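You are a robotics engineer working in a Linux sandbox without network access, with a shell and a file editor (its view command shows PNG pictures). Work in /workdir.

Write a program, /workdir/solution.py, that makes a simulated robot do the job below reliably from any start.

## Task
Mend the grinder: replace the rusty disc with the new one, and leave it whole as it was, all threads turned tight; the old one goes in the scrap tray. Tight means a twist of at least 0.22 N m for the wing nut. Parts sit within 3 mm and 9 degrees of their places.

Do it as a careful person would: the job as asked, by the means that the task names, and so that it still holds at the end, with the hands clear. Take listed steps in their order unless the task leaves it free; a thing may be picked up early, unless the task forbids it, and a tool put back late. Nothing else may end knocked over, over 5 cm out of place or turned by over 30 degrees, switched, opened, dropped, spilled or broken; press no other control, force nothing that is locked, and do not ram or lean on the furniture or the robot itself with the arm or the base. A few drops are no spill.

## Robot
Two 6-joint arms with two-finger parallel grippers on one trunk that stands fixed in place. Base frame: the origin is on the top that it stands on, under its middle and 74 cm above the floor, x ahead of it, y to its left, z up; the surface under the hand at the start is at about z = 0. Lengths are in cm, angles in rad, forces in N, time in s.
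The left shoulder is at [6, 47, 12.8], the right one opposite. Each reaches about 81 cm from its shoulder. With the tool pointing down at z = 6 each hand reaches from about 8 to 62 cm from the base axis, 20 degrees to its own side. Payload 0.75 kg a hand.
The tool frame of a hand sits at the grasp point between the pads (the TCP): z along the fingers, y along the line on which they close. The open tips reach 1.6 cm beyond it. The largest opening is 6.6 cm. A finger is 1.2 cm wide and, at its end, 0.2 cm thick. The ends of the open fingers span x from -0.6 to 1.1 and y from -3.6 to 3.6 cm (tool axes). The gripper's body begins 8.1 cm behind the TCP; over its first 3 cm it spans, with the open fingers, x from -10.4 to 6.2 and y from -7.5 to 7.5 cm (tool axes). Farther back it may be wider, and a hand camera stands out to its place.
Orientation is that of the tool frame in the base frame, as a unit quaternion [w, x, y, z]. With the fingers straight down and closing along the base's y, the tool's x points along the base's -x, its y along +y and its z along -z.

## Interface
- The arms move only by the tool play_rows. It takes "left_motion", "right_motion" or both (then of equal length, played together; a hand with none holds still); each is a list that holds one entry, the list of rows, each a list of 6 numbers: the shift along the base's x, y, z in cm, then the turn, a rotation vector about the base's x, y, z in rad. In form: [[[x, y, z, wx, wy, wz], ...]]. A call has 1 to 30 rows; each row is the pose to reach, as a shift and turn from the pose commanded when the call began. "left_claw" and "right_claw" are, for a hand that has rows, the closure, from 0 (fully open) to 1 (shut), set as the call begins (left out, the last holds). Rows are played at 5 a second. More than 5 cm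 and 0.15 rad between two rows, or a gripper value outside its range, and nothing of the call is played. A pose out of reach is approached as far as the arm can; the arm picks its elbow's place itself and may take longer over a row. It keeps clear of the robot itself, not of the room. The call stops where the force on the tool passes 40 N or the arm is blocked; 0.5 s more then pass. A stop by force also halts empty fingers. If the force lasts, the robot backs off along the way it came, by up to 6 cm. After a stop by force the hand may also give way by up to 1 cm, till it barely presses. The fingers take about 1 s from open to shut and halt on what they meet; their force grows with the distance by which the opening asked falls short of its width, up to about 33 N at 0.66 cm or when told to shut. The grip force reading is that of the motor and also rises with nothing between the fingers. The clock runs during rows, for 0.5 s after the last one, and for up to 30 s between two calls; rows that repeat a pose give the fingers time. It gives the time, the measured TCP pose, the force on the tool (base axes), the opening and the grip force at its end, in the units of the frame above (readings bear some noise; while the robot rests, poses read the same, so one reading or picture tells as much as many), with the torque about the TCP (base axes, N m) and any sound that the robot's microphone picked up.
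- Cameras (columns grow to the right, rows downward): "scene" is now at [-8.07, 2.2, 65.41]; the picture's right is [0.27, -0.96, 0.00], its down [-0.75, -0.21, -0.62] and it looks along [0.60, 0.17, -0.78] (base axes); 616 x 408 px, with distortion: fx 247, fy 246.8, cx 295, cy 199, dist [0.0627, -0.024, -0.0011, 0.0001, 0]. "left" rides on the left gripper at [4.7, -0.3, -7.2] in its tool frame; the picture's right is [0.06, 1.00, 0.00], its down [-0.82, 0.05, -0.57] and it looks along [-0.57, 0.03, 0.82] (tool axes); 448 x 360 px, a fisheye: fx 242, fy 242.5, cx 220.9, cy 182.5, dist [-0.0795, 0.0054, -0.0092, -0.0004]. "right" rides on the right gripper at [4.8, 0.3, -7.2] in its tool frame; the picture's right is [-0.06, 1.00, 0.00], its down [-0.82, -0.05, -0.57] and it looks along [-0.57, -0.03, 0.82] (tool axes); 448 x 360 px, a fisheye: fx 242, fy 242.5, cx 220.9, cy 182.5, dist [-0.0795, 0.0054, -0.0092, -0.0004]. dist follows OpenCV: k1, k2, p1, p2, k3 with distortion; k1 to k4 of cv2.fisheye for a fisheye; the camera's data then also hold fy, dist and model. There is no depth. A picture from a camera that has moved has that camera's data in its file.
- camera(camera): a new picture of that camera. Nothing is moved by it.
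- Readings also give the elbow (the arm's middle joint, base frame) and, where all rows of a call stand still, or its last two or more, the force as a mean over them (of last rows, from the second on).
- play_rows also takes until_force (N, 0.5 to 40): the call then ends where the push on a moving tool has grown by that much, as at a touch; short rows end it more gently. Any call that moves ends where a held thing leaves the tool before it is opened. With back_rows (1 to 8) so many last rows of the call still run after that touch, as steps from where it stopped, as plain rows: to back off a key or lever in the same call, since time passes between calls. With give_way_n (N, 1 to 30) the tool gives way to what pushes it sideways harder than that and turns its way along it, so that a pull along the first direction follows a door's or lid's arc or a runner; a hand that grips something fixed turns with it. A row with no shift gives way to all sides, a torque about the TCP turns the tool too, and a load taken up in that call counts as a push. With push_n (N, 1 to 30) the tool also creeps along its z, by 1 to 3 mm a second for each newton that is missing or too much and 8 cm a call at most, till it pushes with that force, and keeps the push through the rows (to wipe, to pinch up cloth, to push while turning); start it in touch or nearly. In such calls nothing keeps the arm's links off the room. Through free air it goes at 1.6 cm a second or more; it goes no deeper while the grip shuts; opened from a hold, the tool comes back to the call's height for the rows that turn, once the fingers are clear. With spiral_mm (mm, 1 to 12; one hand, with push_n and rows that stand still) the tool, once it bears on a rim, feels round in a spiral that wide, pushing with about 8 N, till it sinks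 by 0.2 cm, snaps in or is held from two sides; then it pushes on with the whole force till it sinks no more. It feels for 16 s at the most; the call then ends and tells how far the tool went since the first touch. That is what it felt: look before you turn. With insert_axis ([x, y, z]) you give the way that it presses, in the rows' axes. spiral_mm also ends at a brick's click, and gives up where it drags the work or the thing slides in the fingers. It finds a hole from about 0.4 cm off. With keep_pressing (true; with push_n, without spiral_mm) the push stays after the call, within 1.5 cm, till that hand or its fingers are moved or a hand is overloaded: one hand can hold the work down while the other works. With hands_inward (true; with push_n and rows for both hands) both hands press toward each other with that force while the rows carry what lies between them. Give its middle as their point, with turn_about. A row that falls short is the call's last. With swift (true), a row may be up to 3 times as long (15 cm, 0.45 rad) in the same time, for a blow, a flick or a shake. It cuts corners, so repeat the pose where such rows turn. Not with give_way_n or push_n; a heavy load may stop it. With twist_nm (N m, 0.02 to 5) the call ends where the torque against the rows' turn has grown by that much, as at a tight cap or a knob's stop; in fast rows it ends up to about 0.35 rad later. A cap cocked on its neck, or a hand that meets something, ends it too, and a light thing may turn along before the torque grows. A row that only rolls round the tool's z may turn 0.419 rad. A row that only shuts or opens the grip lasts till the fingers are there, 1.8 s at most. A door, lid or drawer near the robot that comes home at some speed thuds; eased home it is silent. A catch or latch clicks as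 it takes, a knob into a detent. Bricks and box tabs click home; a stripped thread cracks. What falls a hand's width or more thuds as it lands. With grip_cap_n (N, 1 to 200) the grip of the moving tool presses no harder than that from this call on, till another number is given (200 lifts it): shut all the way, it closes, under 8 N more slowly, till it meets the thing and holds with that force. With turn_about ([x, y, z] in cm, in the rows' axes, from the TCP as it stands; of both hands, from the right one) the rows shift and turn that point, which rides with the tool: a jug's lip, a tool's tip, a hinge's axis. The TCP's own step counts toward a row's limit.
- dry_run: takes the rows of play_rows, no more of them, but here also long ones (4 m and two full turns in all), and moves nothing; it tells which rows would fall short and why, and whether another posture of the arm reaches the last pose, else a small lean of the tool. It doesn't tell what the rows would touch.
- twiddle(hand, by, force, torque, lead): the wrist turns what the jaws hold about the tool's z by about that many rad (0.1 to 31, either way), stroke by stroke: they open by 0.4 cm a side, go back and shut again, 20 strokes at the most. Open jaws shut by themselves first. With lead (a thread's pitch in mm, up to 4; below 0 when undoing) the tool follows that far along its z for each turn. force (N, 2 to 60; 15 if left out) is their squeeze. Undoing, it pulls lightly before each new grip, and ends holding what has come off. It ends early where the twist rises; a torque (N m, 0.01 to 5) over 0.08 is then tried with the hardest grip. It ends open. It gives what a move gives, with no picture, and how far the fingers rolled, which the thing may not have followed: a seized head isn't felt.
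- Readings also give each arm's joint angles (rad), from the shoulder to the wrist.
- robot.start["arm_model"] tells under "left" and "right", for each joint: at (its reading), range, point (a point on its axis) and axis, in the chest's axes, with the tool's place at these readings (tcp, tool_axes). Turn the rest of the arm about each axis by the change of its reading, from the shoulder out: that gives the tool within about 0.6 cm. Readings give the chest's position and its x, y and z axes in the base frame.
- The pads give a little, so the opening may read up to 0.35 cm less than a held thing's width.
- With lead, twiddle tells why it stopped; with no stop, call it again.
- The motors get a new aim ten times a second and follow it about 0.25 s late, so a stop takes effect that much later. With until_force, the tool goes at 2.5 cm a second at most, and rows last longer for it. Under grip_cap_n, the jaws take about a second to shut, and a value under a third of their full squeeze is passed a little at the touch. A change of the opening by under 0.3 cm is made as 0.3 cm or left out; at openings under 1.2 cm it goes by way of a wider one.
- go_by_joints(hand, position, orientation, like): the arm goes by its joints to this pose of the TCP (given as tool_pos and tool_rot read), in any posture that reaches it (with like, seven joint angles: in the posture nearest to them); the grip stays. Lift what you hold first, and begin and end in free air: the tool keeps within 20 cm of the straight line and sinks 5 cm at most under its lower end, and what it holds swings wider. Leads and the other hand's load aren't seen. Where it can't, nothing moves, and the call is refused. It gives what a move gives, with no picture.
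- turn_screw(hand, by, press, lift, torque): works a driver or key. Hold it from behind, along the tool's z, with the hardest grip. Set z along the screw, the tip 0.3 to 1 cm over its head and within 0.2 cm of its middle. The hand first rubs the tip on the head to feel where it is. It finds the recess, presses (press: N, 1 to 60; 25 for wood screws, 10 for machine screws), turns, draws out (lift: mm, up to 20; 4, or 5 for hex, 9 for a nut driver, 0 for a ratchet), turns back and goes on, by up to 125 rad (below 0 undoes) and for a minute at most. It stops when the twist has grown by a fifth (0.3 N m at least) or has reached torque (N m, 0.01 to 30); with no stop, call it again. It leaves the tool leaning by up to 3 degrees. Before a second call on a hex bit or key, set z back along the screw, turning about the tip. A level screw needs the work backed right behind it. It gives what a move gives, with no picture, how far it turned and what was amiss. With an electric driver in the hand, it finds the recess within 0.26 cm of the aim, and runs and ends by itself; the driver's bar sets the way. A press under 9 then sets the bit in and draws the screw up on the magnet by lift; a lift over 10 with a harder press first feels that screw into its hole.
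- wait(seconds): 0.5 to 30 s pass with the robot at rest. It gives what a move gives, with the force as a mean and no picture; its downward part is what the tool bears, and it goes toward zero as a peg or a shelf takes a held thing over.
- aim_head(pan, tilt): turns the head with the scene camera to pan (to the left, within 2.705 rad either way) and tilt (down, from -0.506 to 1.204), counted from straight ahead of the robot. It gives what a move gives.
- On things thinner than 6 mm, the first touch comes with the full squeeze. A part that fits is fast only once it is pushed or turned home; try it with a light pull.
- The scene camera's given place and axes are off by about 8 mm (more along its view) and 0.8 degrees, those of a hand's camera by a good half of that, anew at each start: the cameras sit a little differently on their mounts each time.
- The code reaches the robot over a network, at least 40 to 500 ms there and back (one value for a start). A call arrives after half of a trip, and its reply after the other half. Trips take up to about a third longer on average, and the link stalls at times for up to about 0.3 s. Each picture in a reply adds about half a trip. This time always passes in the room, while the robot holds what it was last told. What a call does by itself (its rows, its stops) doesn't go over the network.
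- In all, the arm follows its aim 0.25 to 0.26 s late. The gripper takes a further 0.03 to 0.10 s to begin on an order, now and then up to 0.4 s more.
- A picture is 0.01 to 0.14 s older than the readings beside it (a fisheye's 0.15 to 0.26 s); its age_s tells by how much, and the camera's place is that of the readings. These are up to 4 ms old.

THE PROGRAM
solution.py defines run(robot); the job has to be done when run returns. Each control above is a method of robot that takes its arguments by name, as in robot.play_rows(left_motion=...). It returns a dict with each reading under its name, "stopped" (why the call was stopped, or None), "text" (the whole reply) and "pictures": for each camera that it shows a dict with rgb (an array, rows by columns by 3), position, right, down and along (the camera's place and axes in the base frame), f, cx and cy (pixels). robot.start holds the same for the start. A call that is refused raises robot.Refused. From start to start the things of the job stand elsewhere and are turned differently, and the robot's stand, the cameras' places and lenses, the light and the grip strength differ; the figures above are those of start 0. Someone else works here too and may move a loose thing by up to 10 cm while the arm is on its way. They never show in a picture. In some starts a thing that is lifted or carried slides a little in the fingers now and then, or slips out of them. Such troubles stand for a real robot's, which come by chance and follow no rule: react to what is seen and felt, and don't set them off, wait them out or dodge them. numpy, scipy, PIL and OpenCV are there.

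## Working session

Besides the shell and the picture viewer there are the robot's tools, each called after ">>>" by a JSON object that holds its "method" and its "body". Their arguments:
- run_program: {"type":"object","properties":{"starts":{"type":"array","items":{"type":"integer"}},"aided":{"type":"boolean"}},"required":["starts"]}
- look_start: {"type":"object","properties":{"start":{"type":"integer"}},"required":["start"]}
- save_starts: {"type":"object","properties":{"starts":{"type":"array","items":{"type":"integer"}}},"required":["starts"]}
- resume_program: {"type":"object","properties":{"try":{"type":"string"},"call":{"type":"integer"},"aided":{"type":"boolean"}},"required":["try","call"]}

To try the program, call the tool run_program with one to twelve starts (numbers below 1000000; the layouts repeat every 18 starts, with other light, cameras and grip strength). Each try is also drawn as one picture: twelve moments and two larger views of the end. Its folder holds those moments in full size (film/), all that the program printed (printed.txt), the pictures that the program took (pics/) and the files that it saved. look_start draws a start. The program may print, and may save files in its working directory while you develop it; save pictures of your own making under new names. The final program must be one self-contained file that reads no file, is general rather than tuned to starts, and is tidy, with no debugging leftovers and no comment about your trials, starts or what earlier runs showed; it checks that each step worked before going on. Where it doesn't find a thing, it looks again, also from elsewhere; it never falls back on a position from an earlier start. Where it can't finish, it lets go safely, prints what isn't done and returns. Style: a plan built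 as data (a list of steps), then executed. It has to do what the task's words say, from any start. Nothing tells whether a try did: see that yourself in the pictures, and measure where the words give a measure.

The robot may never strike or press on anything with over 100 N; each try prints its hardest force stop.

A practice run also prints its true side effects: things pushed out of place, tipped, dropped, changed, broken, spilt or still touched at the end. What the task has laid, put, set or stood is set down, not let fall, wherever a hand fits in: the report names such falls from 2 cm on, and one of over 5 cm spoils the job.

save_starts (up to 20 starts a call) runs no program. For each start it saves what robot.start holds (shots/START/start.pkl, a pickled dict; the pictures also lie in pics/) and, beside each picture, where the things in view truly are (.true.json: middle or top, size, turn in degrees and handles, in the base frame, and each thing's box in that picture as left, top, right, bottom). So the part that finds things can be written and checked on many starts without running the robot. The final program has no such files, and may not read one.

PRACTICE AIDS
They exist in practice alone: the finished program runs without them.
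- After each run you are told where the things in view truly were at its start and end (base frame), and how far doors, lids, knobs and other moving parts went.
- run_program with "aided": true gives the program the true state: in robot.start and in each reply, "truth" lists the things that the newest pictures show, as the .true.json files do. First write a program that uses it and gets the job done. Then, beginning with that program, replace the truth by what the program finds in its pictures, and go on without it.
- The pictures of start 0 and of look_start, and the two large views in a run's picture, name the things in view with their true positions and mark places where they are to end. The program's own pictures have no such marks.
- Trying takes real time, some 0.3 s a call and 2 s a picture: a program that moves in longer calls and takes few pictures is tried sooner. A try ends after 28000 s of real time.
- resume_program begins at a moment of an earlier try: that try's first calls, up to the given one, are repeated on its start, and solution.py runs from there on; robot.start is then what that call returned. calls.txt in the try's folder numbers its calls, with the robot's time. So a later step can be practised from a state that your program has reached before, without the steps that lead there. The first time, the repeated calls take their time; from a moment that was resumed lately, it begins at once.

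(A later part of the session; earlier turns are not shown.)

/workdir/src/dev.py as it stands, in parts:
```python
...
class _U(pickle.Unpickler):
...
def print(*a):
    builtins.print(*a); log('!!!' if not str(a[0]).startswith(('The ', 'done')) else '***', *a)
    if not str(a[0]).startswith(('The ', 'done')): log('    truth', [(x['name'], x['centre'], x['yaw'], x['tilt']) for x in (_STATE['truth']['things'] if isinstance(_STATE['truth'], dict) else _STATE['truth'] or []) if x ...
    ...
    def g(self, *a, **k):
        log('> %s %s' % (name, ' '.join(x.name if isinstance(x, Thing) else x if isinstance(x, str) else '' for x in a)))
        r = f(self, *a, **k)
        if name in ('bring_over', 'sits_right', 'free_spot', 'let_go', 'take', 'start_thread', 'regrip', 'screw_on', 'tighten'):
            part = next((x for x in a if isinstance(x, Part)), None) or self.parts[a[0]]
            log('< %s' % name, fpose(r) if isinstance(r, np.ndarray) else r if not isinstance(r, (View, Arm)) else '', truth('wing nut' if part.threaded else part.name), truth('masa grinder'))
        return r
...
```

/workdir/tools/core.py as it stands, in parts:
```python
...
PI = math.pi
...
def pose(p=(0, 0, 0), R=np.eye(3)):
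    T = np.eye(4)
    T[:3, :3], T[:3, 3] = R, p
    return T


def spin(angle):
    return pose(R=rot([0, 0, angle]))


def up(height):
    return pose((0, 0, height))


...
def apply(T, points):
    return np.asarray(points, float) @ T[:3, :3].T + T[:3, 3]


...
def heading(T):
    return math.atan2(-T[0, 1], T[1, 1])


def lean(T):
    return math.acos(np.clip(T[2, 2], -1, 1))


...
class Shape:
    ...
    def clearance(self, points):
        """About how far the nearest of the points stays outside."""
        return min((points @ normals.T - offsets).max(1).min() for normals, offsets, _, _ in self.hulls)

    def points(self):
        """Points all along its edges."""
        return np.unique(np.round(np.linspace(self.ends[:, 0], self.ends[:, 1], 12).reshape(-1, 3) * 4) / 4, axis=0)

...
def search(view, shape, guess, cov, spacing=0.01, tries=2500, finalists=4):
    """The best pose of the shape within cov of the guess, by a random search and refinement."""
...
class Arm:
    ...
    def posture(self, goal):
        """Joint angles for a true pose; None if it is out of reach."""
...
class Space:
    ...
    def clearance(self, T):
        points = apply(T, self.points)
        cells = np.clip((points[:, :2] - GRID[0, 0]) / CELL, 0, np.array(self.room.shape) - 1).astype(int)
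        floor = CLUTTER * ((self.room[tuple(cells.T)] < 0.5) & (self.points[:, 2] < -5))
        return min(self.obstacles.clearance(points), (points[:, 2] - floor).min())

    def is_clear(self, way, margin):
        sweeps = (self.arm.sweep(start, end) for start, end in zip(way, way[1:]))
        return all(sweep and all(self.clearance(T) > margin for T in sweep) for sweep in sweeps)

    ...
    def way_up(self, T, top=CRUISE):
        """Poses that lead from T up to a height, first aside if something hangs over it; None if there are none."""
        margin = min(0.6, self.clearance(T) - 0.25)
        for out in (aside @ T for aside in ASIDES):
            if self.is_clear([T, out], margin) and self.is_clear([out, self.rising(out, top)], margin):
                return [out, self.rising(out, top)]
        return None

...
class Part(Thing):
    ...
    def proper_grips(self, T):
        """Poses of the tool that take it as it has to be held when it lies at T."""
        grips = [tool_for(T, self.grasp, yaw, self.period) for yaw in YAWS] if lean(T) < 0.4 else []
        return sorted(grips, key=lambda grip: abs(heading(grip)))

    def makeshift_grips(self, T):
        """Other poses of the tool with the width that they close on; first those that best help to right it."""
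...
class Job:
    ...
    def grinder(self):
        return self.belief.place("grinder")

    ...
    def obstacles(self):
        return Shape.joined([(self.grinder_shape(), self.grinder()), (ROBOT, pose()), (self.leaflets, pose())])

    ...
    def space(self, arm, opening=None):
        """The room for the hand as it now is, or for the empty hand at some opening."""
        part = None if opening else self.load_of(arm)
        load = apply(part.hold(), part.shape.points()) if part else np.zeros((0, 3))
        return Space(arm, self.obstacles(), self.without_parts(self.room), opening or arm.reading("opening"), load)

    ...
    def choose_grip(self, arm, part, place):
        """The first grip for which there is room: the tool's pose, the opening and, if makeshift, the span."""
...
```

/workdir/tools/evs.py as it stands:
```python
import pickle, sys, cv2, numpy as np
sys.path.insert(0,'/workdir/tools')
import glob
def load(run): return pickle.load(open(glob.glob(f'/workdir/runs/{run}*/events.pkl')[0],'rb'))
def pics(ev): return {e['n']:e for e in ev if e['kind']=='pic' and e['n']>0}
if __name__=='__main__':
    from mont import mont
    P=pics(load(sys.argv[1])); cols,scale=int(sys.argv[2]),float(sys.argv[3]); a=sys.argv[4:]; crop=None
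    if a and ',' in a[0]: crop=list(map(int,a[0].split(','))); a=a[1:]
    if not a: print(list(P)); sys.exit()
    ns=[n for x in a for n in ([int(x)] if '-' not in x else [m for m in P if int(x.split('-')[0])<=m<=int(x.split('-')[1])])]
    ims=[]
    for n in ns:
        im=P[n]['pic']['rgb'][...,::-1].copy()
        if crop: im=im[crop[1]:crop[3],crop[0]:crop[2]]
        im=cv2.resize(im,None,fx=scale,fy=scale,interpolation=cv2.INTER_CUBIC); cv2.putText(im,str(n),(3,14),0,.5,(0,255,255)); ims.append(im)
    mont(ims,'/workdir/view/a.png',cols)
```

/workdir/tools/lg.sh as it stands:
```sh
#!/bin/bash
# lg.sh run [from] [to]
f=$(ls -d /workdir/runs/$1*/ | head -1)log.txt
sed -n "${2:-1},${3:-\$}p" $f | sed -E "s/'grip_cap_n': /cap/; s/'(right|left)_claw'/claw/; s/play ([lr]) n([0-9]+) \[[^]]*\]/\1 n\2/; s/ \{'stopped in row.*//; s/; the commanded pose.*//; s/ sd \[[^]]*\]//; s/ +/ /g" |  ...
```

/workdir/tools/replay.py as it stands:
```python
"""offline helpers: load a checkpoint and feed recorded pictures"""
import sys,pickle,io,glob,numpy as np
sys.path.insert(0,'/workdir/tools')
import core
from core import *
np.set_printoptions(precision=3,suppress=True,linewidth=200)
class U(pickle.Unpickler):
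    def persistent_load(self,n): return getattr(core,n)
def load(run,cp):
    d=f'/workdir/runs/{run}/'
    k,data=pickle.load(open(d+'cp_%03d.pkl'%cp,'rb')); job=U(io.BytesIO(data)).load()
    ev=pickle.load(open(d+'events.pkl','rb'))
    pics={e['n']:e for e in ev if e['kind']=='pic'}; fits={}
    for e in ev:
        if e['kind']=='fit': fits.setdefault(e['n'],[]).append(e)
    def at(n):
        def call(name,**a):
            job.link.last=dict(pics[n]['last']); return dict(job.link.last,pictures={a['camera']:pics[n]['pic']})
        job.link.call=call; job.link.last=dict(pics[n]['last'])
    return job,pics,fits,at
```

>>> {"method": "resume_program", "body": {"try": "030_start35", "call": 226, "aided": true}}

```text
start 35: the program ran to its end; ended at 1549 s after 390 calls; force stops 0; side effects: none; picture: runs/032_start35/film.png
truly, at the start (base frame, cm): new disc middle [34.2, -18.8, 1.9], turned -10.0 degrees; brass collar middle [22.8, 1.0, 14.7], turned -90.0 degrees; red yoke middle [22.8, 1.0, 16.8], turned -90.0 degrees; wing nut middle [22.8, 7.2, 17.3], turned -90.0 degrees; wing nut middle [22.8, -5.2, 17.3], turned -90.0 degrees; rusty disc middle [22.8, 1.0, 13.2], turned -90.0 degrees; mill scrap top [29.4, 31.6, 0.4], turned -108.0 degrees; masa grinder middle [20.0, 1.0, 8.6], turned -90.0 degrees; spares board middle [30.5, -20.4, 0.5], turned -59.0 degrees; scrap tray middle [29.4, 31.6, 1.1], turned -108.0 degrees; masa grinder leaflet middle [55.2, 40.7, 13.3], turned -92.0 degrees
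truly, at the end (base frame, cm): new disc middle [34.2, -18.8, 1.9], turned -10.0 degrees; brass collar middle [13.6, 6.2, 0.5], turned 55.0 degrees; red yoke middle [9.3, 15.4, 1.1], turned -106.0 degrees; wing nut middle [16.5, 19.7, 1.0], turned 22.0 degrees; wing nut middle [11.1, 4.6, 0.6], turned 57.0 degrees; rusty disc middle [23.2, -1.1, 13.2], turned -86.0 degrees; mill scrap top [29.4, 31.6, 0.4], turned -108.0 degrees; masa grinder middle [20.4, -1.4, 8.6], turned -86.0 degrees; scrap tray middle [29.4, 31.6, 1.1], turned -108.0 degrees; spares board middle [30.5, -20.4, 0.5], turned -59.0 degrees; pink t-shirt middle [58.6, -37.6, 3.3], its own corners (two of the hem, then the upper outer ends) [[49.3, -39.8, 0.6], [57.9, -41.7, 0.2], [66.4, -44.7, 0.2], [54.7, -28.3, 0.1]], the middle of its top edge [67.5, -34.1, 1.5], 22% lying open
RESULT 272 brass collar [([22.1, -2.7, 13.3], -146.0, 180)] -> True [] 52
lay_aside right nut: the right nut is no longer where it was
lay_aside right nut: the right nut is no longer where it was
lay_aside right nut: the right nut is no longer where it was
lay_aside right nut: the right nut is no longer where it was
lay_aside right nut: the right nut is no longer where it was
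lay_aside right nut: the right nut is no longer where it was
lay_aside right nut: the right nut is no longer where it was
lay_aside right nut: the right nut is no longer where it was
lay_aside right nut: the right nut is no longer where it was
lay_aside right nut: the right nut is no longer where it was
RESULT 379 right nut [] -> False [] 304
setup right nut the right nut is no longer where it was
lay_aside left nut: the jaws did not close on the left nut
lay_aside left nut: something holds the left arm back
lay_aside left nut: the left arm was stopped: stopped in row 6 (left hand): the held thing left the tool; the commanded pose is now the measured one
lay_aside left nut: the left hand cannot get at the left nut
lay_aside left nut: the left hand cannot get at the left nut
lay_aside left nut: the left hand cannot get at the left nut
lay_aside left nut: the left hand cannot get at the left nut
lay_aside left nut: the left hand cannot get at the left nut
lay_aside left nut: the left hand cannot get at the left nut
lay_aside left nut: the left hand cannot get at the left nut
RESULT 487 left nut [] -> False [] 230
RESULT 529 red yoke [] -> True [] 64
lay_aside brass collar: the right hand cannot get at the brass collar
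lay_aside brass collar: the left hand cannot get at the brass collar
lay_aside brass collar: the right hand cannot get at the brass collar
lay_aside brass collar: the left hand cannot get at the brass collar
lay_aside brass collar: the right hand cannot get at the brass collar
lay_aside brass collar: the left hand cannot get at the brass collar
lay_aside brass collar: the right hand cannot get at the brass collar
lay_aside brass collar: the left hand cannot get at the brass collar
lay_aside brass collar: the right hand cannot get at the brass collar
lay_aside brass collar: the left hand cannot get at the brass collar
RESULT 616 brass collar [([13.6, 6.2, 0.5], 55.0, 180)] -> False [([13.6, 6.2, 0.5], 55.0, 180)] 218
```

```bash
cd /workdir && W=200 tools/lg.sh 032_start35 273 312 | grep -v "^> travel" | cut -c1-190
```

```text
> recover 
#333 t729 r n1 {cap200, claw: 0.24} -> [24.17 -4.41 16.12] lean 28.5 hd 88 F [-0.82 -2.95 -1.35] Tz 0.02 op 4.98 gf 0.0 
#334 t733 r n13 -> [22.39 -7.09 19.38] lean 28.9 hd 88 F [0.10 1.80 -1.50] Tz 0.01 op 4.98 gf 0.0 
> pick_up right nut
> find right nut 
#335 t735 r n8 -> [20.59 -10.70 22.99] lean 28.9 hd 88 F [0.90 5.70 2.10] Tz -0.01 op 4.98 gf 0.1 
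#336 t740 r n21 -> [24.01 -5.47 23.07] lean 0.1 hd 0 F [1.60 2.30 0.70] Tz 0.01 op 4.98 gf 0.2 
#337 t742 r n6 -> [23.98 -5.55 20.77] lean 0.2 hd -0 F [0.30 0.70 0.00] Tz -0.03 op 4.98 gf 0.1 
> make_out right nut 
#338 camera right
 best(F0 at [23.99 -5.47 12.60]) NUT score 0.38 n 153 strain 8.0 step [1.61 0.09 0.28 -0.01 0.33 47.25] [23.95 -3.86 12.88] lean 0.3 hd 136
 best(F0 at [27.99 -3.40 3.07]) NUT score 0.45 n 32 strain 14.0 step [-1.43 -1.55 -0.41 -0.14 -0.22 160.35] [27.16 -5.35 2.66] lean 0.2 hd -179
 best(F0 at [22.92 5.65 12.60]) NUT score 0.40 n 114 strain 1.1 step [-0.28 0.32 0.18 -0.07 0.19 22.07] [22.77 6.05 12.78] lean 0.2 hd 1
 best(F0 at [23.99 -5.47 12.60]) NUT score 0.49 n 52 strain 2.6 step [0.17 0.66 -0.62 7.30 -2.74 16.30] [23.33 -5.28 11.98] lean 7.8 hd 105
 best(F0 at [27.99 -3.40 3.07]) NUT score 0.52 n 32 strain 8.6 step [-1.74 -1.41 -0.40 1.91 -5.86 136.81] [26.83 -5.32 2.67] lean 4.8 hd 157
 best(F0 at [22.92 5.65 12.60]) NUT score 0.45 n 193 strain 19.4 step [-0.29 0.22 0.94 22.83 -34.95 113.11] [22.73 5.95 13.54] lean 35.1 hd 93
 best(F97 at [23.99 -5.47 12.60]) NUT score 0.53 n 153 strain 4.5 step [0.33 0.45 0.04 0.93 -4.22 -5.69] [23.52 -6.43 13.08] lean 86.9 hd 88
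 best(F97 at [27.99 -3.40 3.07]) NUT score 0.45 n 52 strain 6.7 step [-0.20 -0.99 0.96 140.96 -5.57 24.16] [28.33 -4.33 3.96] lean 79.8 hd -124
 best(F97 at [22.92 5.65 12.60]) NUT score 0.44 n 122 strain 4.9 step [0.39 1.12 -0.02 13.36 0.21 -9.17] [22.35 7.06 13.03] lean 83.7 hd -33
 best(F180 at [23.99 -5.47 12.60]) NUT score 0.46 n 83 strain 2.4 step [0.08 -0.04 0.33 -9.31 -7.11 -14.85] [24.03 -5.56 14.29] lean 11.7 hd 104
 best(F180 at [27.99 -3.40 3.07]) NUT score 0.58 n 31 strain 4.6 step [0.87 -1.29 0.10 5.91 -6.45 -78.85] [27.60 -4.91 4.99] lean 8.1 hd 99
 best(F180 at [22.92 5.65 12.60]) NUT score 0.51 n 96 strain 6.2 step [0.32 1.32 -0.91 4.26 4.72 26.75] [23.09 6.99 15.53] lean 6.3 hd -48
> choose_grip right nut 
#339 t754 r n1 {cap200, claw: 0.21} -> [23.99 -5.57 20.81] lean 0.2 hd -0 F [-0.89 -2.26 -1.37] Tz 0.0 op 5.28 gf 0.1 
#340 t759 r n21 -> [23.75 -4.50 17.16] lean 17.0 hd 88 F [0.80 3.00 1.70] Tz -0.04 op 5.28 gf 0.1 
#341 camera right
 fit NUT score 0.23 n 199 strain 7.5 step [-0.41 0.35 0.17 0.29 -4.87 3.71] [23.13 -6.22 13.44] lean 88.2 hd 88
!!! lay_aside right nut: the right nut is no longer where it was
 truth []
> recover 
#342 t760 r n1 {cap200, claw: 0.24} -> [23.75 -4.48 17.15] lean 17.0 hd 88 F [1.02 2.25 0.50] Tz -0.02 op 4.98 gf 0.1 
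#343 t763 r n11 -> [23.79 -3.44 20.94] lean 17.1 hd 88 F [1.20 3.10 2.20] Tz -0.02 op 4.98 gf 0.1 
> pick_up right nut
> find right nut 
#344 t768 r n22 -> [23.62 -5.40 20.56] lean 0.1 hd 0 F [-0.70 -2.50 -2.50] Tz 0.03 op 4.98 gf 0.0 
> make_out right nut 
#345 camera right
```

```bash
cd /workdir && cat tools/lg.sh; sed -n '/>>> DROP right nut/,$p' runs/032_start35/log.txt | head -90 | grep -v "^> travel" | sed 's/ sd \[[^]]*\]//; s/play_//' | cut -c1-170 | sed -n '22,70p'; python3 tools/evs.py 032_start35 3 1.2 | cut -c1-600
```

```text
#!/bin/bash
# lg.sh run [from] [to]
f=$(ls -d /workdir/runs/$1*/ | head -1)log.txt
sed -n "${2:-1},${3:-\$}p" $f | sed -E "s/'grip_cap_n': /cap/; s/'(right|left)_claw'/claw/; s/play ([lr]) n([0-9]+) \[[^]]*\]/\1 n\2/; s/ \{'stopped in row.*//; s/; the commanded pose.*//; s/ sd \[[^]]*\]//; s/ +/ /g" | cut -c1-${W:-220}
#285 t571 play r n10 [-0.03 -0.04 2.12 -0.00 0.00 0.00] {'until_force': 18} -> [13.01 -15.37 4.03] lean 0.3 hd -22 F [0.50 -0.70 -0.50] Tz -0.01 op 1.29 gf 33.2  
< take None [] []
#286 t575 play r n13 [-0.18 -0.08 17.96 0.01 0.00 0.01]  -> [13.01 -15.64 22.12] lean 0.4 hd -22 F [-0.50 0.10 -1.20] Tz -0.02 op 1.29 gf 33.2  
#287 t578 play r n11 [9.74 10.95 0.30 -0.00 -0.02 0.39]  -> [22.71 -4.52 21.81] lean 0.4 hd -0 F [-0.50 -2.20 -2.10] Tz -0.01 op 1.29 gf 33.3  
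#288 t579 play r n1 [0.00 0.00 0.00 0.00 0.00 0.00] {'grip_cap_n': 200, 'right_claw': 0.0} -> [22.70 -4.54 21.85] lean 0.5 hd -0 F [-0.71 -2.19 -2.13] Tz 0.0 op 6.57 gf 0
#289 t581 wait r n1 [0.00 0.00 0.00 0.00 0.00 0.00] {'seconds': 1} -> [22.71 -4.50 21.89] lean 0.4 hd -0 F [-0.69 -1.68 -1.56] Tz -0.02 op 6.57 gf 0.1  
> recover 
#290 t582 play r n1 [0.00 0.00 0.00 0.00 0.00 0.00] {'grip_cap_n': 200, 'right_claw': 0.24} -> [22.70 -4.50 21.91] lean 0.4 hd -0 F [-0.01 -0.36 -0.91] Tz -0.01 op 4.98 g
#291 t584 play r n6 [-0.07 0.03 1.20 -0.00 0.00 0.00]  -> [22.70 -4.33 23.21] lean 0.0 hd -0 F [1.60 3.20 1.60] Tz 0.01 op 4.98 gf 0.0  
DROPPED []
> pick_up right nut
> find right nut 
#292 t588 play r n18 [-1.35 -31.42 2.12 -0.01 -0.01 0.00]  -> [21.07 -35.98 26.11] lean 0.2 hd 0 F [-0.60 0.10 0.90] Tz 0.04 op 4.98 gf 0.0  
#293 camera scene
   fit joined score 0.58 n 590 strain 2.6 step [0.06 0.29 0.04 0.61 -0.30 1.06] [23.13 1.25 -0.02] lean 0.7 hd 0
#294 t594 play r n18 [0.89 30.91 -2.30 0.02 0.01 -0.00]  -> [22.20 -4.86 22.93] lean 0.1 hd 0 F [0.60 2.00 -0.20] Tz 0.01 op 4.98 gf 0.0  
#295 t596 play r n6 [0.06 0.03 -2.38 -0.00 0.00 -0.00]  -> [22.41 -4.80 20.49] lean 0.2 hd 0 F [2.10 4.30 1.80] Tz -0.01 op 4.98 gf 0.0  
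> make_out  right nut 
#296 camera right
   best(F0 at [22.31 -4.94 12.60]) NUT score 0.44 n 144 strain 3.2 step [-0.33 0.07 0.63 -0.12 0.60 47.78] [22.11 -5.20 13.23] lean 0.6 hd 111
   best(F0 at [28.38 -3.40 3.07]) NUT score 0.52 n 25 strain 6.4 step [-0.33 1.42 -0.19 -0.09 0.07 73.06] [27.23 -2.50 2.88] lean 0.1 hd 112
   best(F0 at [22.47 5.26 12.60]) NUT score 0.39 n 210 strain 0.9 step [-0.28 0.29 0.23 -0.04 0.20 82.68] [22.43 5.66 12.83] lean 0.2 hd 45
   best(F0 at [22.31 -4.94 12.60]) NUT score 0.46 n 143 strain 2.0 step [-0.32 -0.05 0.66 -4.99 4.51 50.02] [22.21 -5.25 13.26] lean 6.5 hd 114
   best(F0 at [28.38 -3.40 3.07]) NUT score 0.68 n 17 strain 5.0 step [-0.62 1.61 -0.32 -1.32 -0.86 68.72] [26.88 -2.53 2.75] lean 1.5 hd 108
   best(F0 at [22.47 5.26 12.60]) NUT score 0.38 n 211 strain 5.5 step [-0.23 0.29 0.29 -0.25 -1.69 83.36] [22.47 5.64 12.89] lean 1.6 hd 45
   best(F97 at [22.31 -4.94 12.60]) NUT score 0.54 n 118 strain 7.2 step [0.43 -1.99 1.54 -81.41 2.75 -16.18] [24.32 -5.39 12.79] lean 77.3 hd 147
   best(F97 at [28.38 -3.40 3.07]) NUT score 0.42 n 43 strain 8.0 step [-0.29 -1.04 -0.00 76.00 -1.91 12.15] [28.30 -4.79 4.17] lean 82.7 hd -39
   best(F97 at [22.47 5.26 12.60]) NUT score 0.48 n 114 strain 7.8 step [0.45 1.14 -0.54 -19.03 -5.96 -1.97] [21.95 7.13 13.03] lean 88.6 hd -19
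   best(F180 at [22.31 -4.94 12.60]) NUT score 0.54 n 111 strain 3.0 step [0.33 0.15 0.08 8.08 6.80 -60.93] [22.03 -5.16 14.54] lean 10.1 hd 125
   best(F180 at [28.38 -3.40 3.07]) NUT score 0.61 n 28 strain 9.8 step [0.75 -2.35 -0.53 -6.36 -6.38 -5.35] [29.26 -5.70 5.62] lean 9.0 hd 45
   best(F180 at [22.47 5.26 12.60]) NUT score 0.55 n 123 strain 16.5 step [0.14 2.03 -1.82 13.19 -3.40 -8.25] [23.63 6.94 16.44] lean 13.7 hd -30
> choose_grip  right nut 
#297 t608 play r n1 [0.00 0.00 0.00 0.00 0.00 0.00] {'grip_cap_n': 200, 'right_claw': 0.21} -> [22.37 -4.90 20.52] lean 0.1 hd 0 F [-0.03 -0.52 -1.02] Tz 0.01 op 5.28 gf 
#298 t612 play r n19 [0.83 -1.34 -4.19 0.52 1.02 -0.84]  -> [22.86 -6.21 16.37] lean 62.7 hd -55 F [-0.40 -0.50 -0.40] Tz 0.14 op 5.28 gf 0.0  
#299 camera right
   fit NUT score 0.27 n 171 strain 5.0 step [-0.24 -0.05 -0.56 4.22 2.56 1.93] [21.86 -4.87 15.05] lean 14.3 hd 124
!!! lay_aside right nut: the right nut is no longer where it was
    truth []
> recover 
#300 t614 play r n1 [0.00 0.00 0.00 0.00 0.00 0.00] {'grip_cap_n': 200, 'right_claw': 0.24} -> [22.83 -6.19 16.38] lean 62.7 hd -55 F [-0.79 -0.64 -0.35] Tz 0.0 op 4.98 g
#301 t617 play r n11 [1.99 -2.90 1.68 -0.00 -0.00 0.00]  -> [24.88 -9.17 18.02] lean 62.5 hd -55 F [1.10 0.50 -0.50] Tz -0.02 op 4.98 gf 0.0  
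> pick_up right nut
> find right nut 
#302 t619 play r n7 [-0.04 -0.05 2.46 -0.00 -0.00 0.00]  -> [24.89 -9.38 20.46] lean 62.5 hd -55 F [-2.00 -0.40 1.00] Tz -0.01 op 4.98 gf 0.1  
#303 t623 play r n18 [-2.81 3.90 0.21 -0.51 -1.01 0.84]  -> [22.33 -5.41 20.91] lean 0.4 hd -1 F [-0.20 -3.40 -2.10] Tz 0.0 op 4.98 gf 0.1  
> make_out  right nut 
#304 camera right
   best(F0 at [22.31 -5.37 12.60]) NUT score 0.44 n 125 strain 3.0 step [-0.02 -0.29 -0.65 0.12 0.56 171.55] [22.56 -5.22 11.95] lean 0.4 hd -63
   best(F0 at [28.69 -3.29 3.07]) NUT score 0.43 n 33 strain 7.3 step [-0.08 1.56 -0.14 -0.05 0.10 73.54] [27.55 -2.22 2.93] lean 0.1 hd 118
[228, 231, 233, 248, 250, 253, 256, 259, 263, 267, 272, 276, 279, 281, 293, 296, 299, 304, 307, 311, 314, 320, 323, 329, 332, 338, 341, 345, 348, 354, 359, 365, 368, 370, 376, 379, 381, 385, 390, 393, 395, 407, 409, 413, 415, 426, 432, 434, 445, 449, 454, 457, 461, 467, 471, 475, 479, 483, 487, 491, 494, 496, 506, 509, 514, 516, 520, 524, 529, 534, 537, 539, 550, 553, 560, 567, 574, 581, 588, 595, 602, 609, 616]
```

```bash
cd /workdir && python3 tools/evs.py 032_start35 3 1.15 293 296 299 393 395 407 409 413 415; cat > tools/tr.py <<'E'
import sys; from evs import *
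ev=load(sys.argv[1]); last=None
for e in ev:
    t=e.get('truth')
    if not t: continue
    t=t['things'] if isinstance(t,dict) else t
    now=[(x['name'][:9],x.get('centre'),x['yaw'],x.get('tilt')) for x in t if any(k in x['name'] for k in sys.argv[4:]) and 'leaf' not in x['name']]
    if now and now!=last and int(sys.argv[2])<=e['n']<=int(sys.argv[3]): print(e['n'],now)
    if now: last=now
E
cd tools; python3 tr.py 032_start35 270 620 nut masa | cut -c1-200
```

```text
541 [('wing nut', [16.5, 19.7, 1.0], 22.0, 0), ('wing nut', [11.1, 4.6, 0.6], 57.0, 114), ('masa grin', [20.4, -1.4, 8.6], -86.0, 0)]
```

View /workdir/view/a.png

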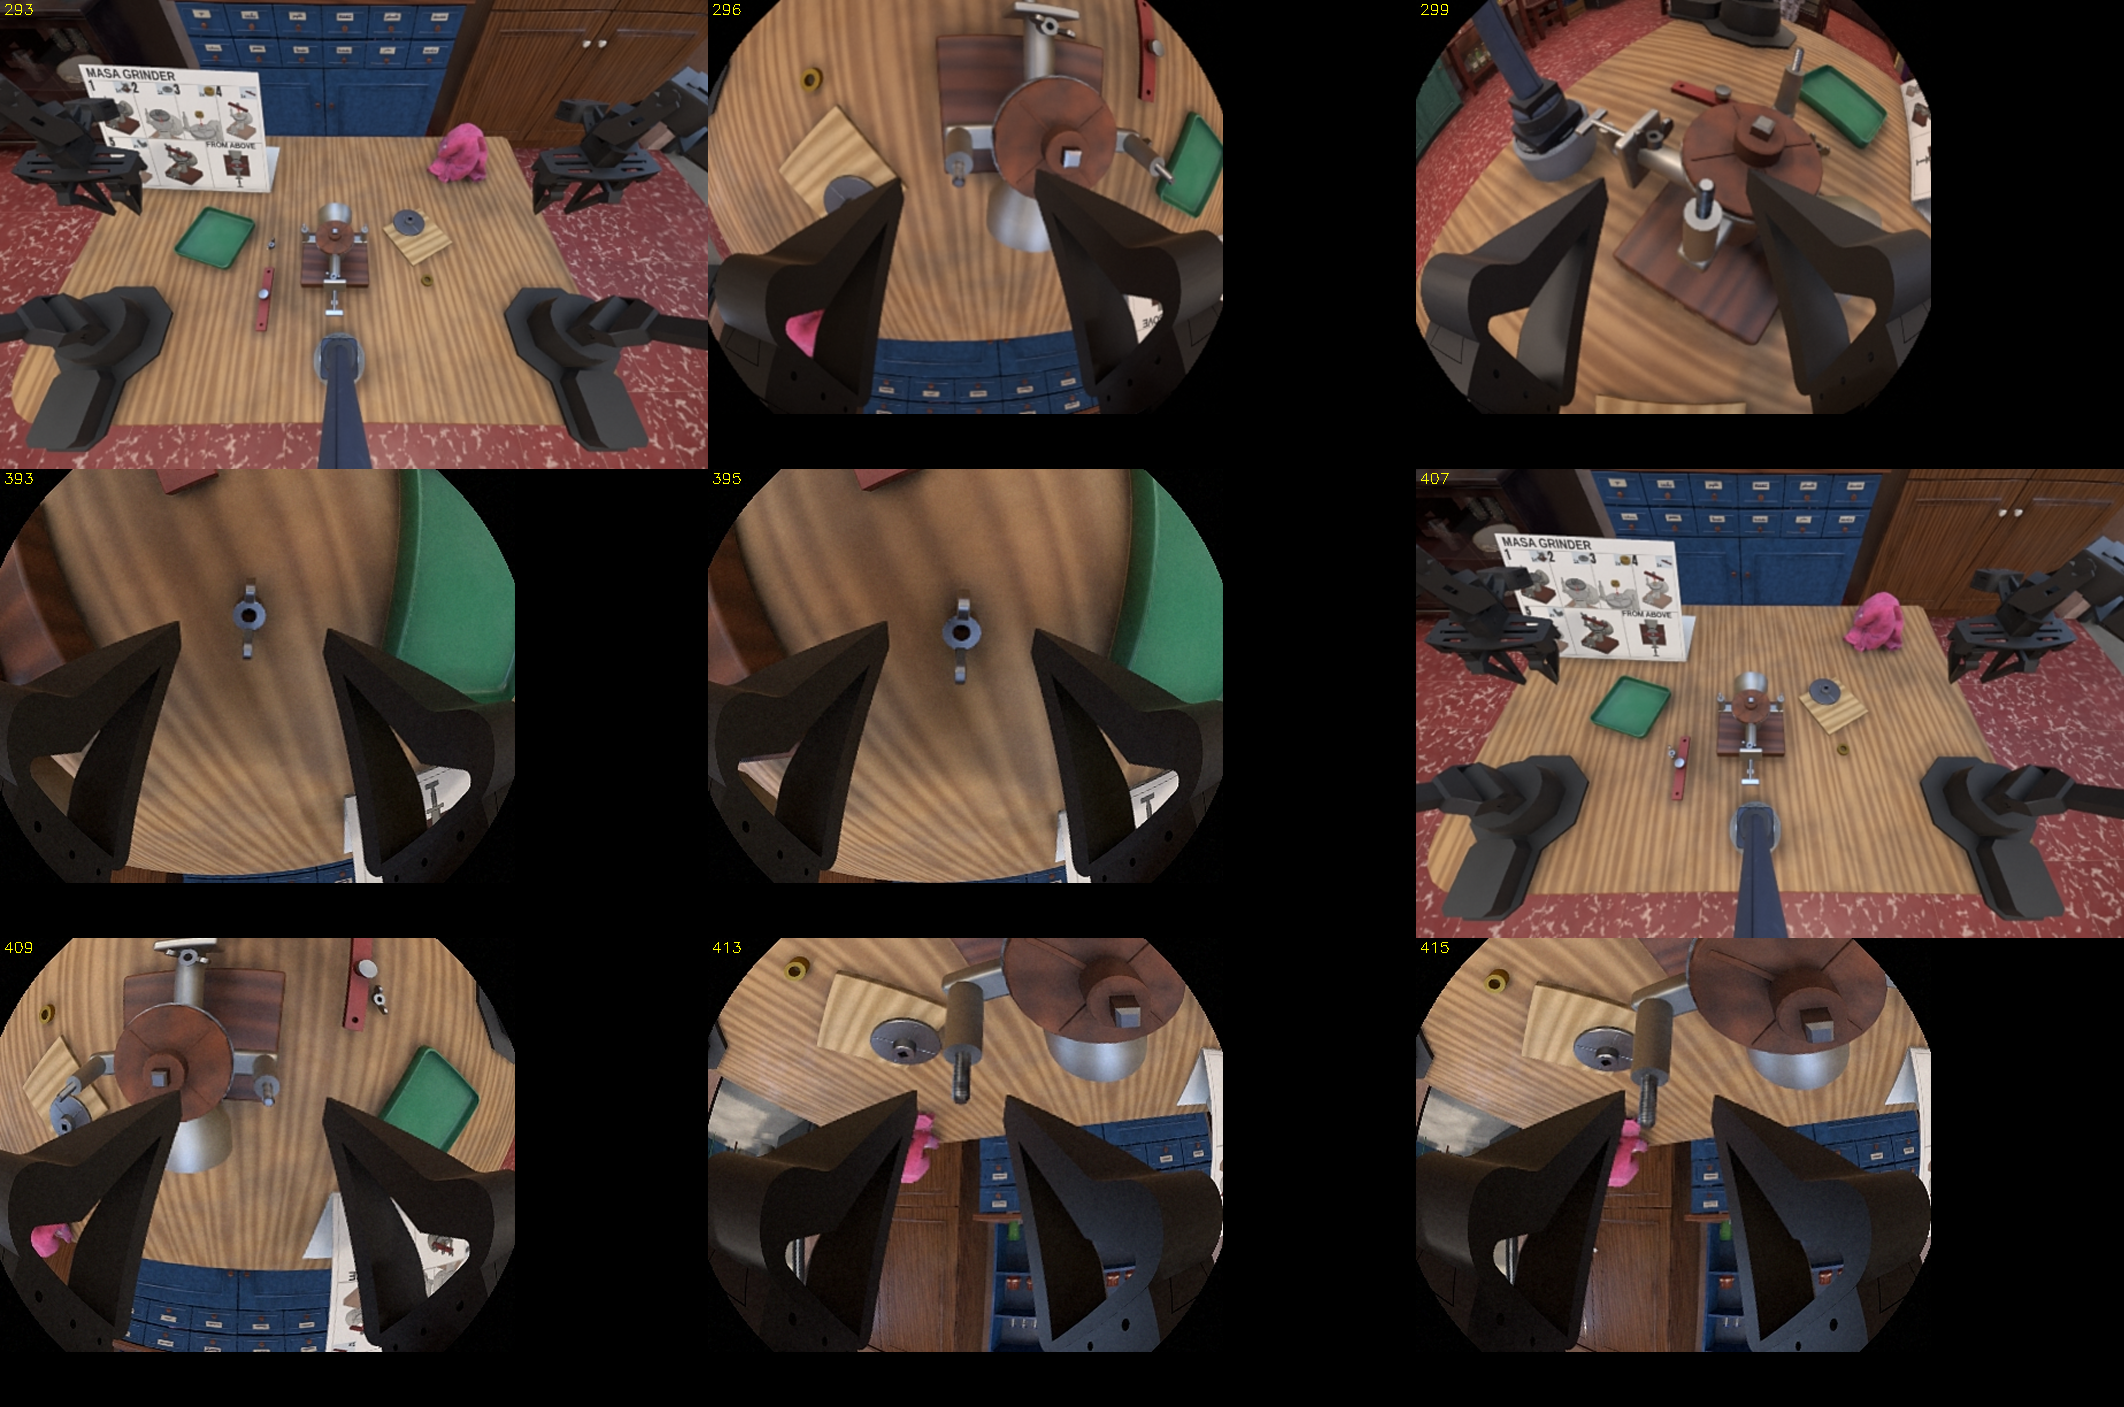

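```bash
cd /workdir && for f in runs/02[4-9]_*/log.txt runs/030*/log.txt; do python3 - $f <<'E'
import sys,re
L=open(sys.argv[1]).read().split('\n')
for i,l in enumerate(L):
    if l.startswith('!!!') and ('slip' in l or 'left the tool' in l):
        prev=[x for x in L[:i] if x.startswith('#') and '->' in x][-1]
        tk=[x for x in L[:i] if x.startswith('#') and '->' in x and ("'until_force': 18" in x)]
        t0=int(re.search(r' t(\d+)',tk[-1])[1]) if tk else 0
        pos=re.search(r'-> (\[[^]]*\])',prev)[1]; t=int(re.search(r' t(\d+)',prev)[1])
        nxt=[x for x in L[i+1:i+90] if re.match(r'   (best|fit)',x) and 'joined' not in x and float(re.search(r'score ([\d.]+)',x)[1])>0.45]
        print(sys.argv[1][5:-8], l[4:30].split(':')[0], 'dt',t-t0, pos, '->', re.search(r'\] (\[[^]]*\] lean \S+)[^\[]*$',nxt[0])[1] if nxt else None)
E
done
```

```text
024_start1 lay_aside left nut dt 10 [13.17 17.36 9.21] -> [12.91 17.11 0.00] lean 0.5
026_start11 lay_aside brass collar dt 9 [13.03 -15.79 17.75] -> [12.88 -15.42 0.06] lean 0.3
026_start11 lay_aside brass collar dt 8 [9.23 -14.32 7.26] -> [9.00 -14.29 0.03] lean 0.2
026_start12 lay_aside left nut dt 10 [13.93 18.57 6.40] -> [13.95 18.37 0.04] lean 0.8
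026_start16 fit new disc dt 2 [24.43 -32.00 10.60] -> [23.79 -31.84 0.44] lean 7.8
026_start16 fit red yoke dt 2 [24.90 34.88 12.08] -> [24.36 37.75 -0.05] lean 0.6
027_start11 scrap rusty disc dt 2 [22.74 0.95 23.00] -> [25.05 25.74 -0.24] lean 0.6
027_start14 lay_aside red yoke dt 9 [14.29 20.07 10.71] -> [13.86 20.16 -0.06] lean 0.3
027_start7 lay_aside right nut dt 10 [13.04 -17.04 6.60] -> [12.80 -16.92 -0.04] lean 0.8
027_start7 scrap rusty disc dt 2 [22.42 0.92 23.31] -> [25.11 24.06 -0.49] lean 0.4
029_start21 lay_aside brass collar dt 12 [13.34 -15.12 10.33] -> [12.97 -15.10 0.03] lean 0.3
029_start25 lay_aside right nut dt 10 [13.14 -15.03 4.09] -> [13.19 -15.09 0.02] lean 0.9
029_start25 scrap rusty disc dt 3 [22.47 0.85 23.12] -> [24.91 24.41 5.21] lean 0.6
029_start30 scrap rusty disc dt 2 [23.10 0.60 18.10] -> [23.07 1.13 12.29] lean 1.0
029_start30 fit brass collar dt 2 [34.58 -13.04 17.25] -> [37.10 -14.09 -7.77] lean 52.4
029_start34 lay_aside right nut dt 11 [28.21 -16.15 3.78] -> [28.20 -16.20 0.07] lean 1.1
029_start34 screw_on left nut dt 181 [23.42 8.09 18.38] -> [22.88 7.32 16.51] lean 0.4
030_start30 lay_aside red yoke dt 3 [22.94 0.87 23.30] -> [23.09 1.02 15.24] lean 0.3
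```

```bash
cd /workdir && ls runs/032_start35/*.pkl; grep -n "DROP\|RESULT\|!!!" runs/032_start35/log.txt | cut -c1-120 | sed -n '15,60p'; grep -n -A14 "^#41[35] camera" runs/032_start35/log.txt | grep fit | cut -c1-200; sed -n '/DROP brass collar (19/,$p' runs/032_start35/log.txt | sed 's/ sd \[[^]]*\]//; s/play \([lr]\) n[0-9]* \[[^]]*\]/\1/' | grep -v "^> " | cut -c1-150 | sed -n '18,42p'
```

```text
runs/032_start35/cp_272.pkl
runs/032_start35/cp_379.pkl
runs/032_start35/cp_487.pkl
runs/032_start35/cp_529.pkl
runs/032_start35/cp_616.pkl
runs/032_start35/events.pkl
429:!!! lay_aside right nut: the right nut is no longer where it was
431:RESULT False []
433:>>> DROP right nut (19, -4.5, 21) 0 0 0
460:!!! setup right nut the right nut is no longer where it was
462:>>> DROP left nut (21, 5, 22) 0 0 0
497:DROPPED []
536:!!! lay_aside left nut: the jaws did not close on the left nut
584:!!! lay_aside left nut: something holds the left arm back
596:!!! lay_aside left nut: the left arm was stopped: stopped in row 6 (left hand): the held thing left the tool; the co
631:!!! lay_aside left nut: the left hand cannot get at the left nut
653:!!! lay_aside left nut: the left hand cannot get at the left nut
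673:!!! lay_aside left nut: the left hand cannot get at the left nut
693:!!! lay_aside left nut: the left hand cannot get at the left nut
713:!!! lay_aside left nut: the left hand cannot get at the left nut
733:!!! lay_aside left nut: the left hand cannot get at the left nut
753:!!! lay_aside left nut: the left hand cannot get at the left nut
755:RESULT False []
757:>>> DROP red yoke (20, 7, 22) 0 0 0
788:DROPPED []
843:RESULT True []
845:>>> DROP brass collar (19, -1, 22) 0 0 0
879:DROPPED [([13.6, 6.2, 0.5], 55.0, 180)]
893:!!! lay_aside brass collar: the right hand cannot get at the brass collar
910:!!! lay_aside brass collar: the left hand cannot get at the brass collar
927:!!! lay_aside brass collar: the right hand cannot get at the brass collar
944:!!! lay_aside brass collar: the left hand cannot get at the brass collar
961:!!! lay_aside brass collar: the right hand cannot get at the brass collar
978:!!! lay_aside brass collar: the left hand cannot get at the brass collar
995:!!! lay_aside brass collar: the right hand cannot get at the brass collar
1012:!!! lay_aside brass collar: the left hand cannot get at the brass collar
1029:!!! lay_aside brass collar: the right hand cannot get at the brass collar
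1046:!!! lay_aside brass collar: the left hand cannot get at the brass collar
1048:RESULT False [([13.6, 6.2, 0.5], 55.0, 180)]
526-   fit NUT score 0.46 n 242 strain 19.9 step [-0.94 0.25 -1.06 -5.09 -5.25 -3.45] sd [0.01 0.06 0.04 1.03 0.47 0.50] [23.10 -4.45 16.10] lean 3.8 hd 63
529-   fit NUT score 0.48 n 243 strain 6.0 step [0.19 -0.05 0.04 0.01 -0.05 0.83] sd [0.01 0.06 0.04 0.95 0.43 0.43] [22.59 -4.76 16.01] lean 1.5 hd 61
< take None [([17.8, -21.2, 2.6], -58.0, 180)] [([20.4, -1.4, 8.6], -86.0, 0)]
#543 t1322 r  -> [18.02 -21.26 22.14] lean 0.2 hd 0 F [0.70 0.90 0.10] Tz 0.02 op 2.51 gf 32.7  
#544 t1325 r  -> [18.86 -0.97 21.77] lean 0.3 hd -0 F [0.40 0.50 0.20] Tz 0.01 op 2.51 gf 33.2  
#545 t1327 r {'grip_cap_n': 200, 'right_claw': 0.0} -> [18.87 -0.97 21.78] lean 0.3 hd -0 F [0.14 0.68 0.24] Tz -0.01 op 6.57 gf 0.1  
#546 t1328 wait r n1 [0.00 0.00 0.00 0.00 0.00 0.00] {'seconds': 1} -> [18.87 -0.97 21.79] lean 0.3 hd -0 F [-0.03 0.95 0.21] Tz 0.01 op 6.57 gf 0.1  
#547 t1329 r {'grip_cap_n': 200, 'right_claw': 0.24} -> [18.87 -0.97 21.79] lean 0.3 hd -0 F [0.53 1.73 0.67] Tz -0.02 op 4.98 gf 0.1  
#548 t1331 r  -> [18.83 -0.88 23.01] lean 0.3 hd 0 F [0.70 4.70 2.30] Tz -0.02 op 4.98 gf 0.1  
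DROPPED [([13.6, 6.2, 0.5], 55.0, 180)]
#549 t1336 r  -> [21.10 -36.02 25.92] lean 0.2 hd -0 F [-0.70 0.10 -1.20] Tz -0.03 op 4.98 gf 0.0  
#550 camera scene
   fit joined score 0.57 n 603 strain 29.1 step [0.68 -1.75 0.05 0.48 -0.31 4.35] [23.54 -0.94 -0.02] lean 0.5 hd 4
#551 t1343 r  -> [12.52 4.33 22.99] lean 0.1 hd 92 F [1.40 4.10 1.30] Tz -0.01 op 4.98 gf 0.0  
#552 t1346 r  -> [13.13 7.56 7.85] lean 0.4 hd 92 F [-0.60 -2.30 -0.30] Tz 0.04 op 4.98 gf 0.0  
#553 camera right
   best(F0 at [13.16 8.08 0.00]) COLLAR score 0.92 n 166 strain 13.1 step [-1.51 -1.53 -0.16 0.11 -0.24 2.47] [13.84 6.04 -0.16] lean 0.3 hd 66
!!! lay_aside brass collar: the right hand cannot get at the brass collar
    truth [('brass collar', [13.6, 6.2, 0.5], 55.0, 180)]
#554 t1348 r {'grip_cap_n': 200, 'right_claw': 0.24} -> [13.15 7.62 7.91] lean 0.4 hd 92 F [0.07 0.18 -0.66] Tz -0.02 op 4.98 gf 0.0  
#555 t1351 r  -> [13.12 7.77 12.27] lean 0.2 hd 92 F [-1.10 -7.30 -2.10] Tz -0.01 op 4.98 gf 0.1  
#556 t1354 r  -> [12.69 4.96 22.64] lean 0.5 hd 92 F [-0.40 -2.80 -1.60] Tz -0.01 op 4.98 gf 0.1  
#557 t1359 r  -> [21.15 -36.20 25.62] lean 0.2 hd 0 F [-0.20 -0.20 -1.10] Tz 0.0 op 4.98 gf 0.1  
#558 t1366 l  -> [13.80 5.90 22.81] lean 0.3 hd 92 F [-0.50 0.20 -0.80] Tz -0.01 op 3.34 gf 0.1  
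#559 t1369 l  -> [13.71 6.10 7.79] lean 0.1 hd 92 F [-0.20 1.40 -1.50] Tz 0.03 op 3.34 gf 0.1  
#560 camera left
   best(F0 at [13.84 6.04 0.00]) COLLAR score 0.94 n 103 strain 0.2 step [0.14 0.21 -0.03 0.13 0.05 1.86] [13.70 6.25 -0.03] lean 0.1 hd 67
```

```bash
cd /workdir && cat > tools/g1.py <<'E'
from replay import *
job,pics,fits,at=load('032_start35',616)
part=job.parts['brass collar']; T=part.place; print(T[:3,3], job.grinder()[:3,3])
for side in ('left','right'):
    arm=job.arms[side]; sp=job.space(arm,4.4)
    rows=[]
    for grip,span in [(g,None) for g in part.proper_grips(T)]+part.makeshift_grips(T):
        P=apply(grip,sp.points); c=sp.obstacles.clearance(P)
        rows.append((round(sp.clearance(grip),2),round(c,2),round(P[:,2].min(),2),round(heading(grip),2),round(PI-lean(grip),2),arm.posture(grip) is not None, bool(sp.is_clear([grip,up(3)@grip],0.3)), sp.way_up(up(3)@grip) is not None))
    print(side,len(rows)); [print(r) for r in sorted(rows,reverse=True)[:8]]
E
cd tools && python3 g1.py
```

```text
[13.718  6.249  0.   ] [22.862  0.806 -0.056]
left 164
(np.float64(-0.35), np.float64(-0.35), np.float64(0.57), 2.26, 0.5, True, False, True)
(np.float64(-0.49), np.float64(-0.49), np.float64(0.59), -0.89, 0.5, True, False, True)
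(np.float64(-0.53), np.float64(-0.26), np.float64(0.51), -0.89, 0.65, True, False, True)
(np.float64(-0.55), np.float64(-0.55), np.float64(0.68), 2.26, 0.3, True, False, True)
(np.float64(-0.61), np.float64(-0.61), np.float64(1.05), 2.4, 0.0, True, False, True)
(np.float64(-0.63), np.float64(-0.63), np.float64(0.69), -0.89, 0.3, True, False, True)
(np.float64(-0.64), np.float64(-0.64), np.float64(0.8), 0.69, 0.0, True, False, True)
(np.float64(-0.68), np.float64(-0.68), np.float64(0.69), 0.69, 0.3, True, False, True)
right 164
(np.float64(-0.35), np.float64(-0.35), np.float64(0.57), 2.26, 0.5, False, False, False)
(np.float64(-0.49), np.float64(-0.49), np.float64(0.59), -0.89, 0.5, False, False, False)
(np.float64(-0.53), np.float64(-0.26), np.float64(0.51), -0.89, 0.65, False, False, False)
(np.float64(-0.55), np.float64(-0.55), np.float64(0.68), 2.26, 0.3, True, False, False)
(np.float64(-0.61), np.float64(-0.61), np.float64(1.05), 2.4, 0.0, True, False, True)
(np.float64(-0.63), np.float64(-0.63), np.float64(0.69), -0.89, 0.3, True, False, True)
(np.float64(-0.64), np.float64(-0.64), np.float64(0.8), 0.69, 0.0, True, False, True)
(np.float64(-0.68), np.float64(-0.68), np.float64(0.69), 0.69, 0.3, True, False, True)
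```

```bash
cd /workdir && cat > tools/g2.py <<'E'
from replay import *
import multiprocessing as mp
job,pics,fits,at=load('030_start35',226)
def test(a):
    name,x,y,yaw=a; part=job.parts[name]; ob=job.obstacles()
    for z in (0,3.07):
        T=job.grinder()@pose((x,y,z))@spin(yaw); T[2,3]=z
        if ob.clearance(apply(up(.1)@T,part.shape.points()))>0: break
    else: return '#'
    for side in ('left','right') if y>=0 else ('right','left'):
        try: g=job.choose_grip(job.arms[side],part,T); return ('o' if g[2] is None else 'm') if z==0 else ('O' if g[2] is None else 'M')
        except Trouble: pass
    return '.' if z==0 else ':'
if __name__=='__main__':
    xs=np.arange(14,-17,-1.5); ys=np.arange(15,-1,-1.5)
    out=[]
    for name,yaw in (('brass collar',0),('left nut',0),('left nut',.8),('left nut',1.57),('red yoke',0),('red yoke',.8),('red yoke',1.57)):
        with mp.Pool() as p: r=p.map(test,[(name,x,y,yaw) for x in xs for y in ys])
        out.append([name[-6:]+' %.1f '%yaw]+[''.join(r[i*len(ys):(i+1)*len(ys)]) for i in range(len(xs))])
    for k,row in enumerate(zip(*out)): print('%6.1f '%xs[k-1],'   '.join(row))
E
nproc; cd tools && time OMP_NUM_THREADS=1 python3 g2.py
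```

```text
2
 -16.0  collar 0.0    ft nut 0.0    ft nut 0.8    ft nut 1.6    d yoke 0.0    d yoke 0.8    d yoke 1.6 
  14.0  ooooommmmmm   oooommmmmmm   oooommmmmmm   ooommmmmmm.   oooommmmmmm   oooommmmmmm   ooommOOO###
  12.5  oooommmmmmm   oooommmmm..   ooommmmmmmm   ooommmmmmm.   oooommmmmmm   ooommmmmMM#   ooommOMM###
  11.0  ooommmmmmm.   ooommmmmmm.   oommmmmmm..   ooommmmmmm.   ooommmmmmm.   oommmmmMM##   ooommMMM###
   9.5  ooommmmm...   ooomm......   ommmmm.....   ooommm.....   ooommmmm...   ommm..M####   ooommMM####
   8.0  ooommM::###   ommmm......   mmmmmm:####   oommmMMM###   oommmmmm...   mmmm.MM####   ooommMM####
   6.5  oommMM::###   ommmMM:####   mmmmmM:####   ommmmMM:###   OOMM#######   mmomMM#####   ommmmMM####
   5.0  oommMM:::##   ommmMM::###   omm.MM::###   ommmmMM:###   OOMMMMMM###   ommMM######   ommmmM::###
   3.5  oommMMM:::#   ommmMM:::::   mmm.MM:::##   ommmmMM::##   OOMMMMMMM##   mmmMM######   ommm.:::###
   2.0  ommmMMM:###   ommmMM::###   mmm.MMM::##   ommm.M:::##   OMMM#######   mMMMMM#####   omm..:::###
   0.5  ommmMMM:###   ommmMM::###   mmmmMMM:###   ommm.M:M###   OMMM#######   mMMMMMM####   omm..:::###
  -1.0  ommmMMM:###   ommmMMM:###   mmmmMMM:###   ommmmMMM:##   OMMM#######   mMMMMMM####   omm..:::###
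  -2.5  ommmMMM::##   ommmMMM::##   ommmMMMM###   ommmmMM::##   OMMM#######   oOMMMM#####   omm..:::###
  -4.0  oommMMM::::   ommmMMM::::   ommmMMMM:::   ommmmMM:::#   OOMMMMMMM##   oOMMM######   omm..:::###
  -5.5  ooomMMMM:::   ommmMMM::::   oommMMMM:::   ommmmM:::::   OOMMMMMMM##   oOOMM######   omm..M::###
  -7.0  ooooMMMM:::   ommmMMM::::   ooooMMMM:::   ommmmMM::##   OOMMMMMMM##   oOOOMM#####   omm..:::###
  -8.5  oooooo.....   ommmm......   ooooom.....   oommmMMM###   oommmmmm...   oOOOOOMM###   ooo..:::###
 -10.0  oooooomm...   oooomm.....   oooooom....   ooomm......   oooommmm...   oOOOOOOM###   ooo..:::###
 -11.5  ooooommm...   oooommmm...   ooooom.....   oommmmmm...   oooommmmmmm   oOOOOO###::   oomm.:::###
 -13.0  ooooomm....   oooommm....   ooooom.....   ooommmm....   oooommmmmmm   ooOOOO####:   ooo..::####
 -14.5  ooooommm...   ooommmm....   oooommm....   ooommmm....   ooommmmmmm.   oooomm.....   ooo....####
 -16.0  oooommmm..#   mmmmmmm....   ooommmm....   oommmmm..##   mmmmmmmmmm.   ooommm....#   oomm...####
real	3m23.908s
user	6m15.373s
sys	0m8.248s
```

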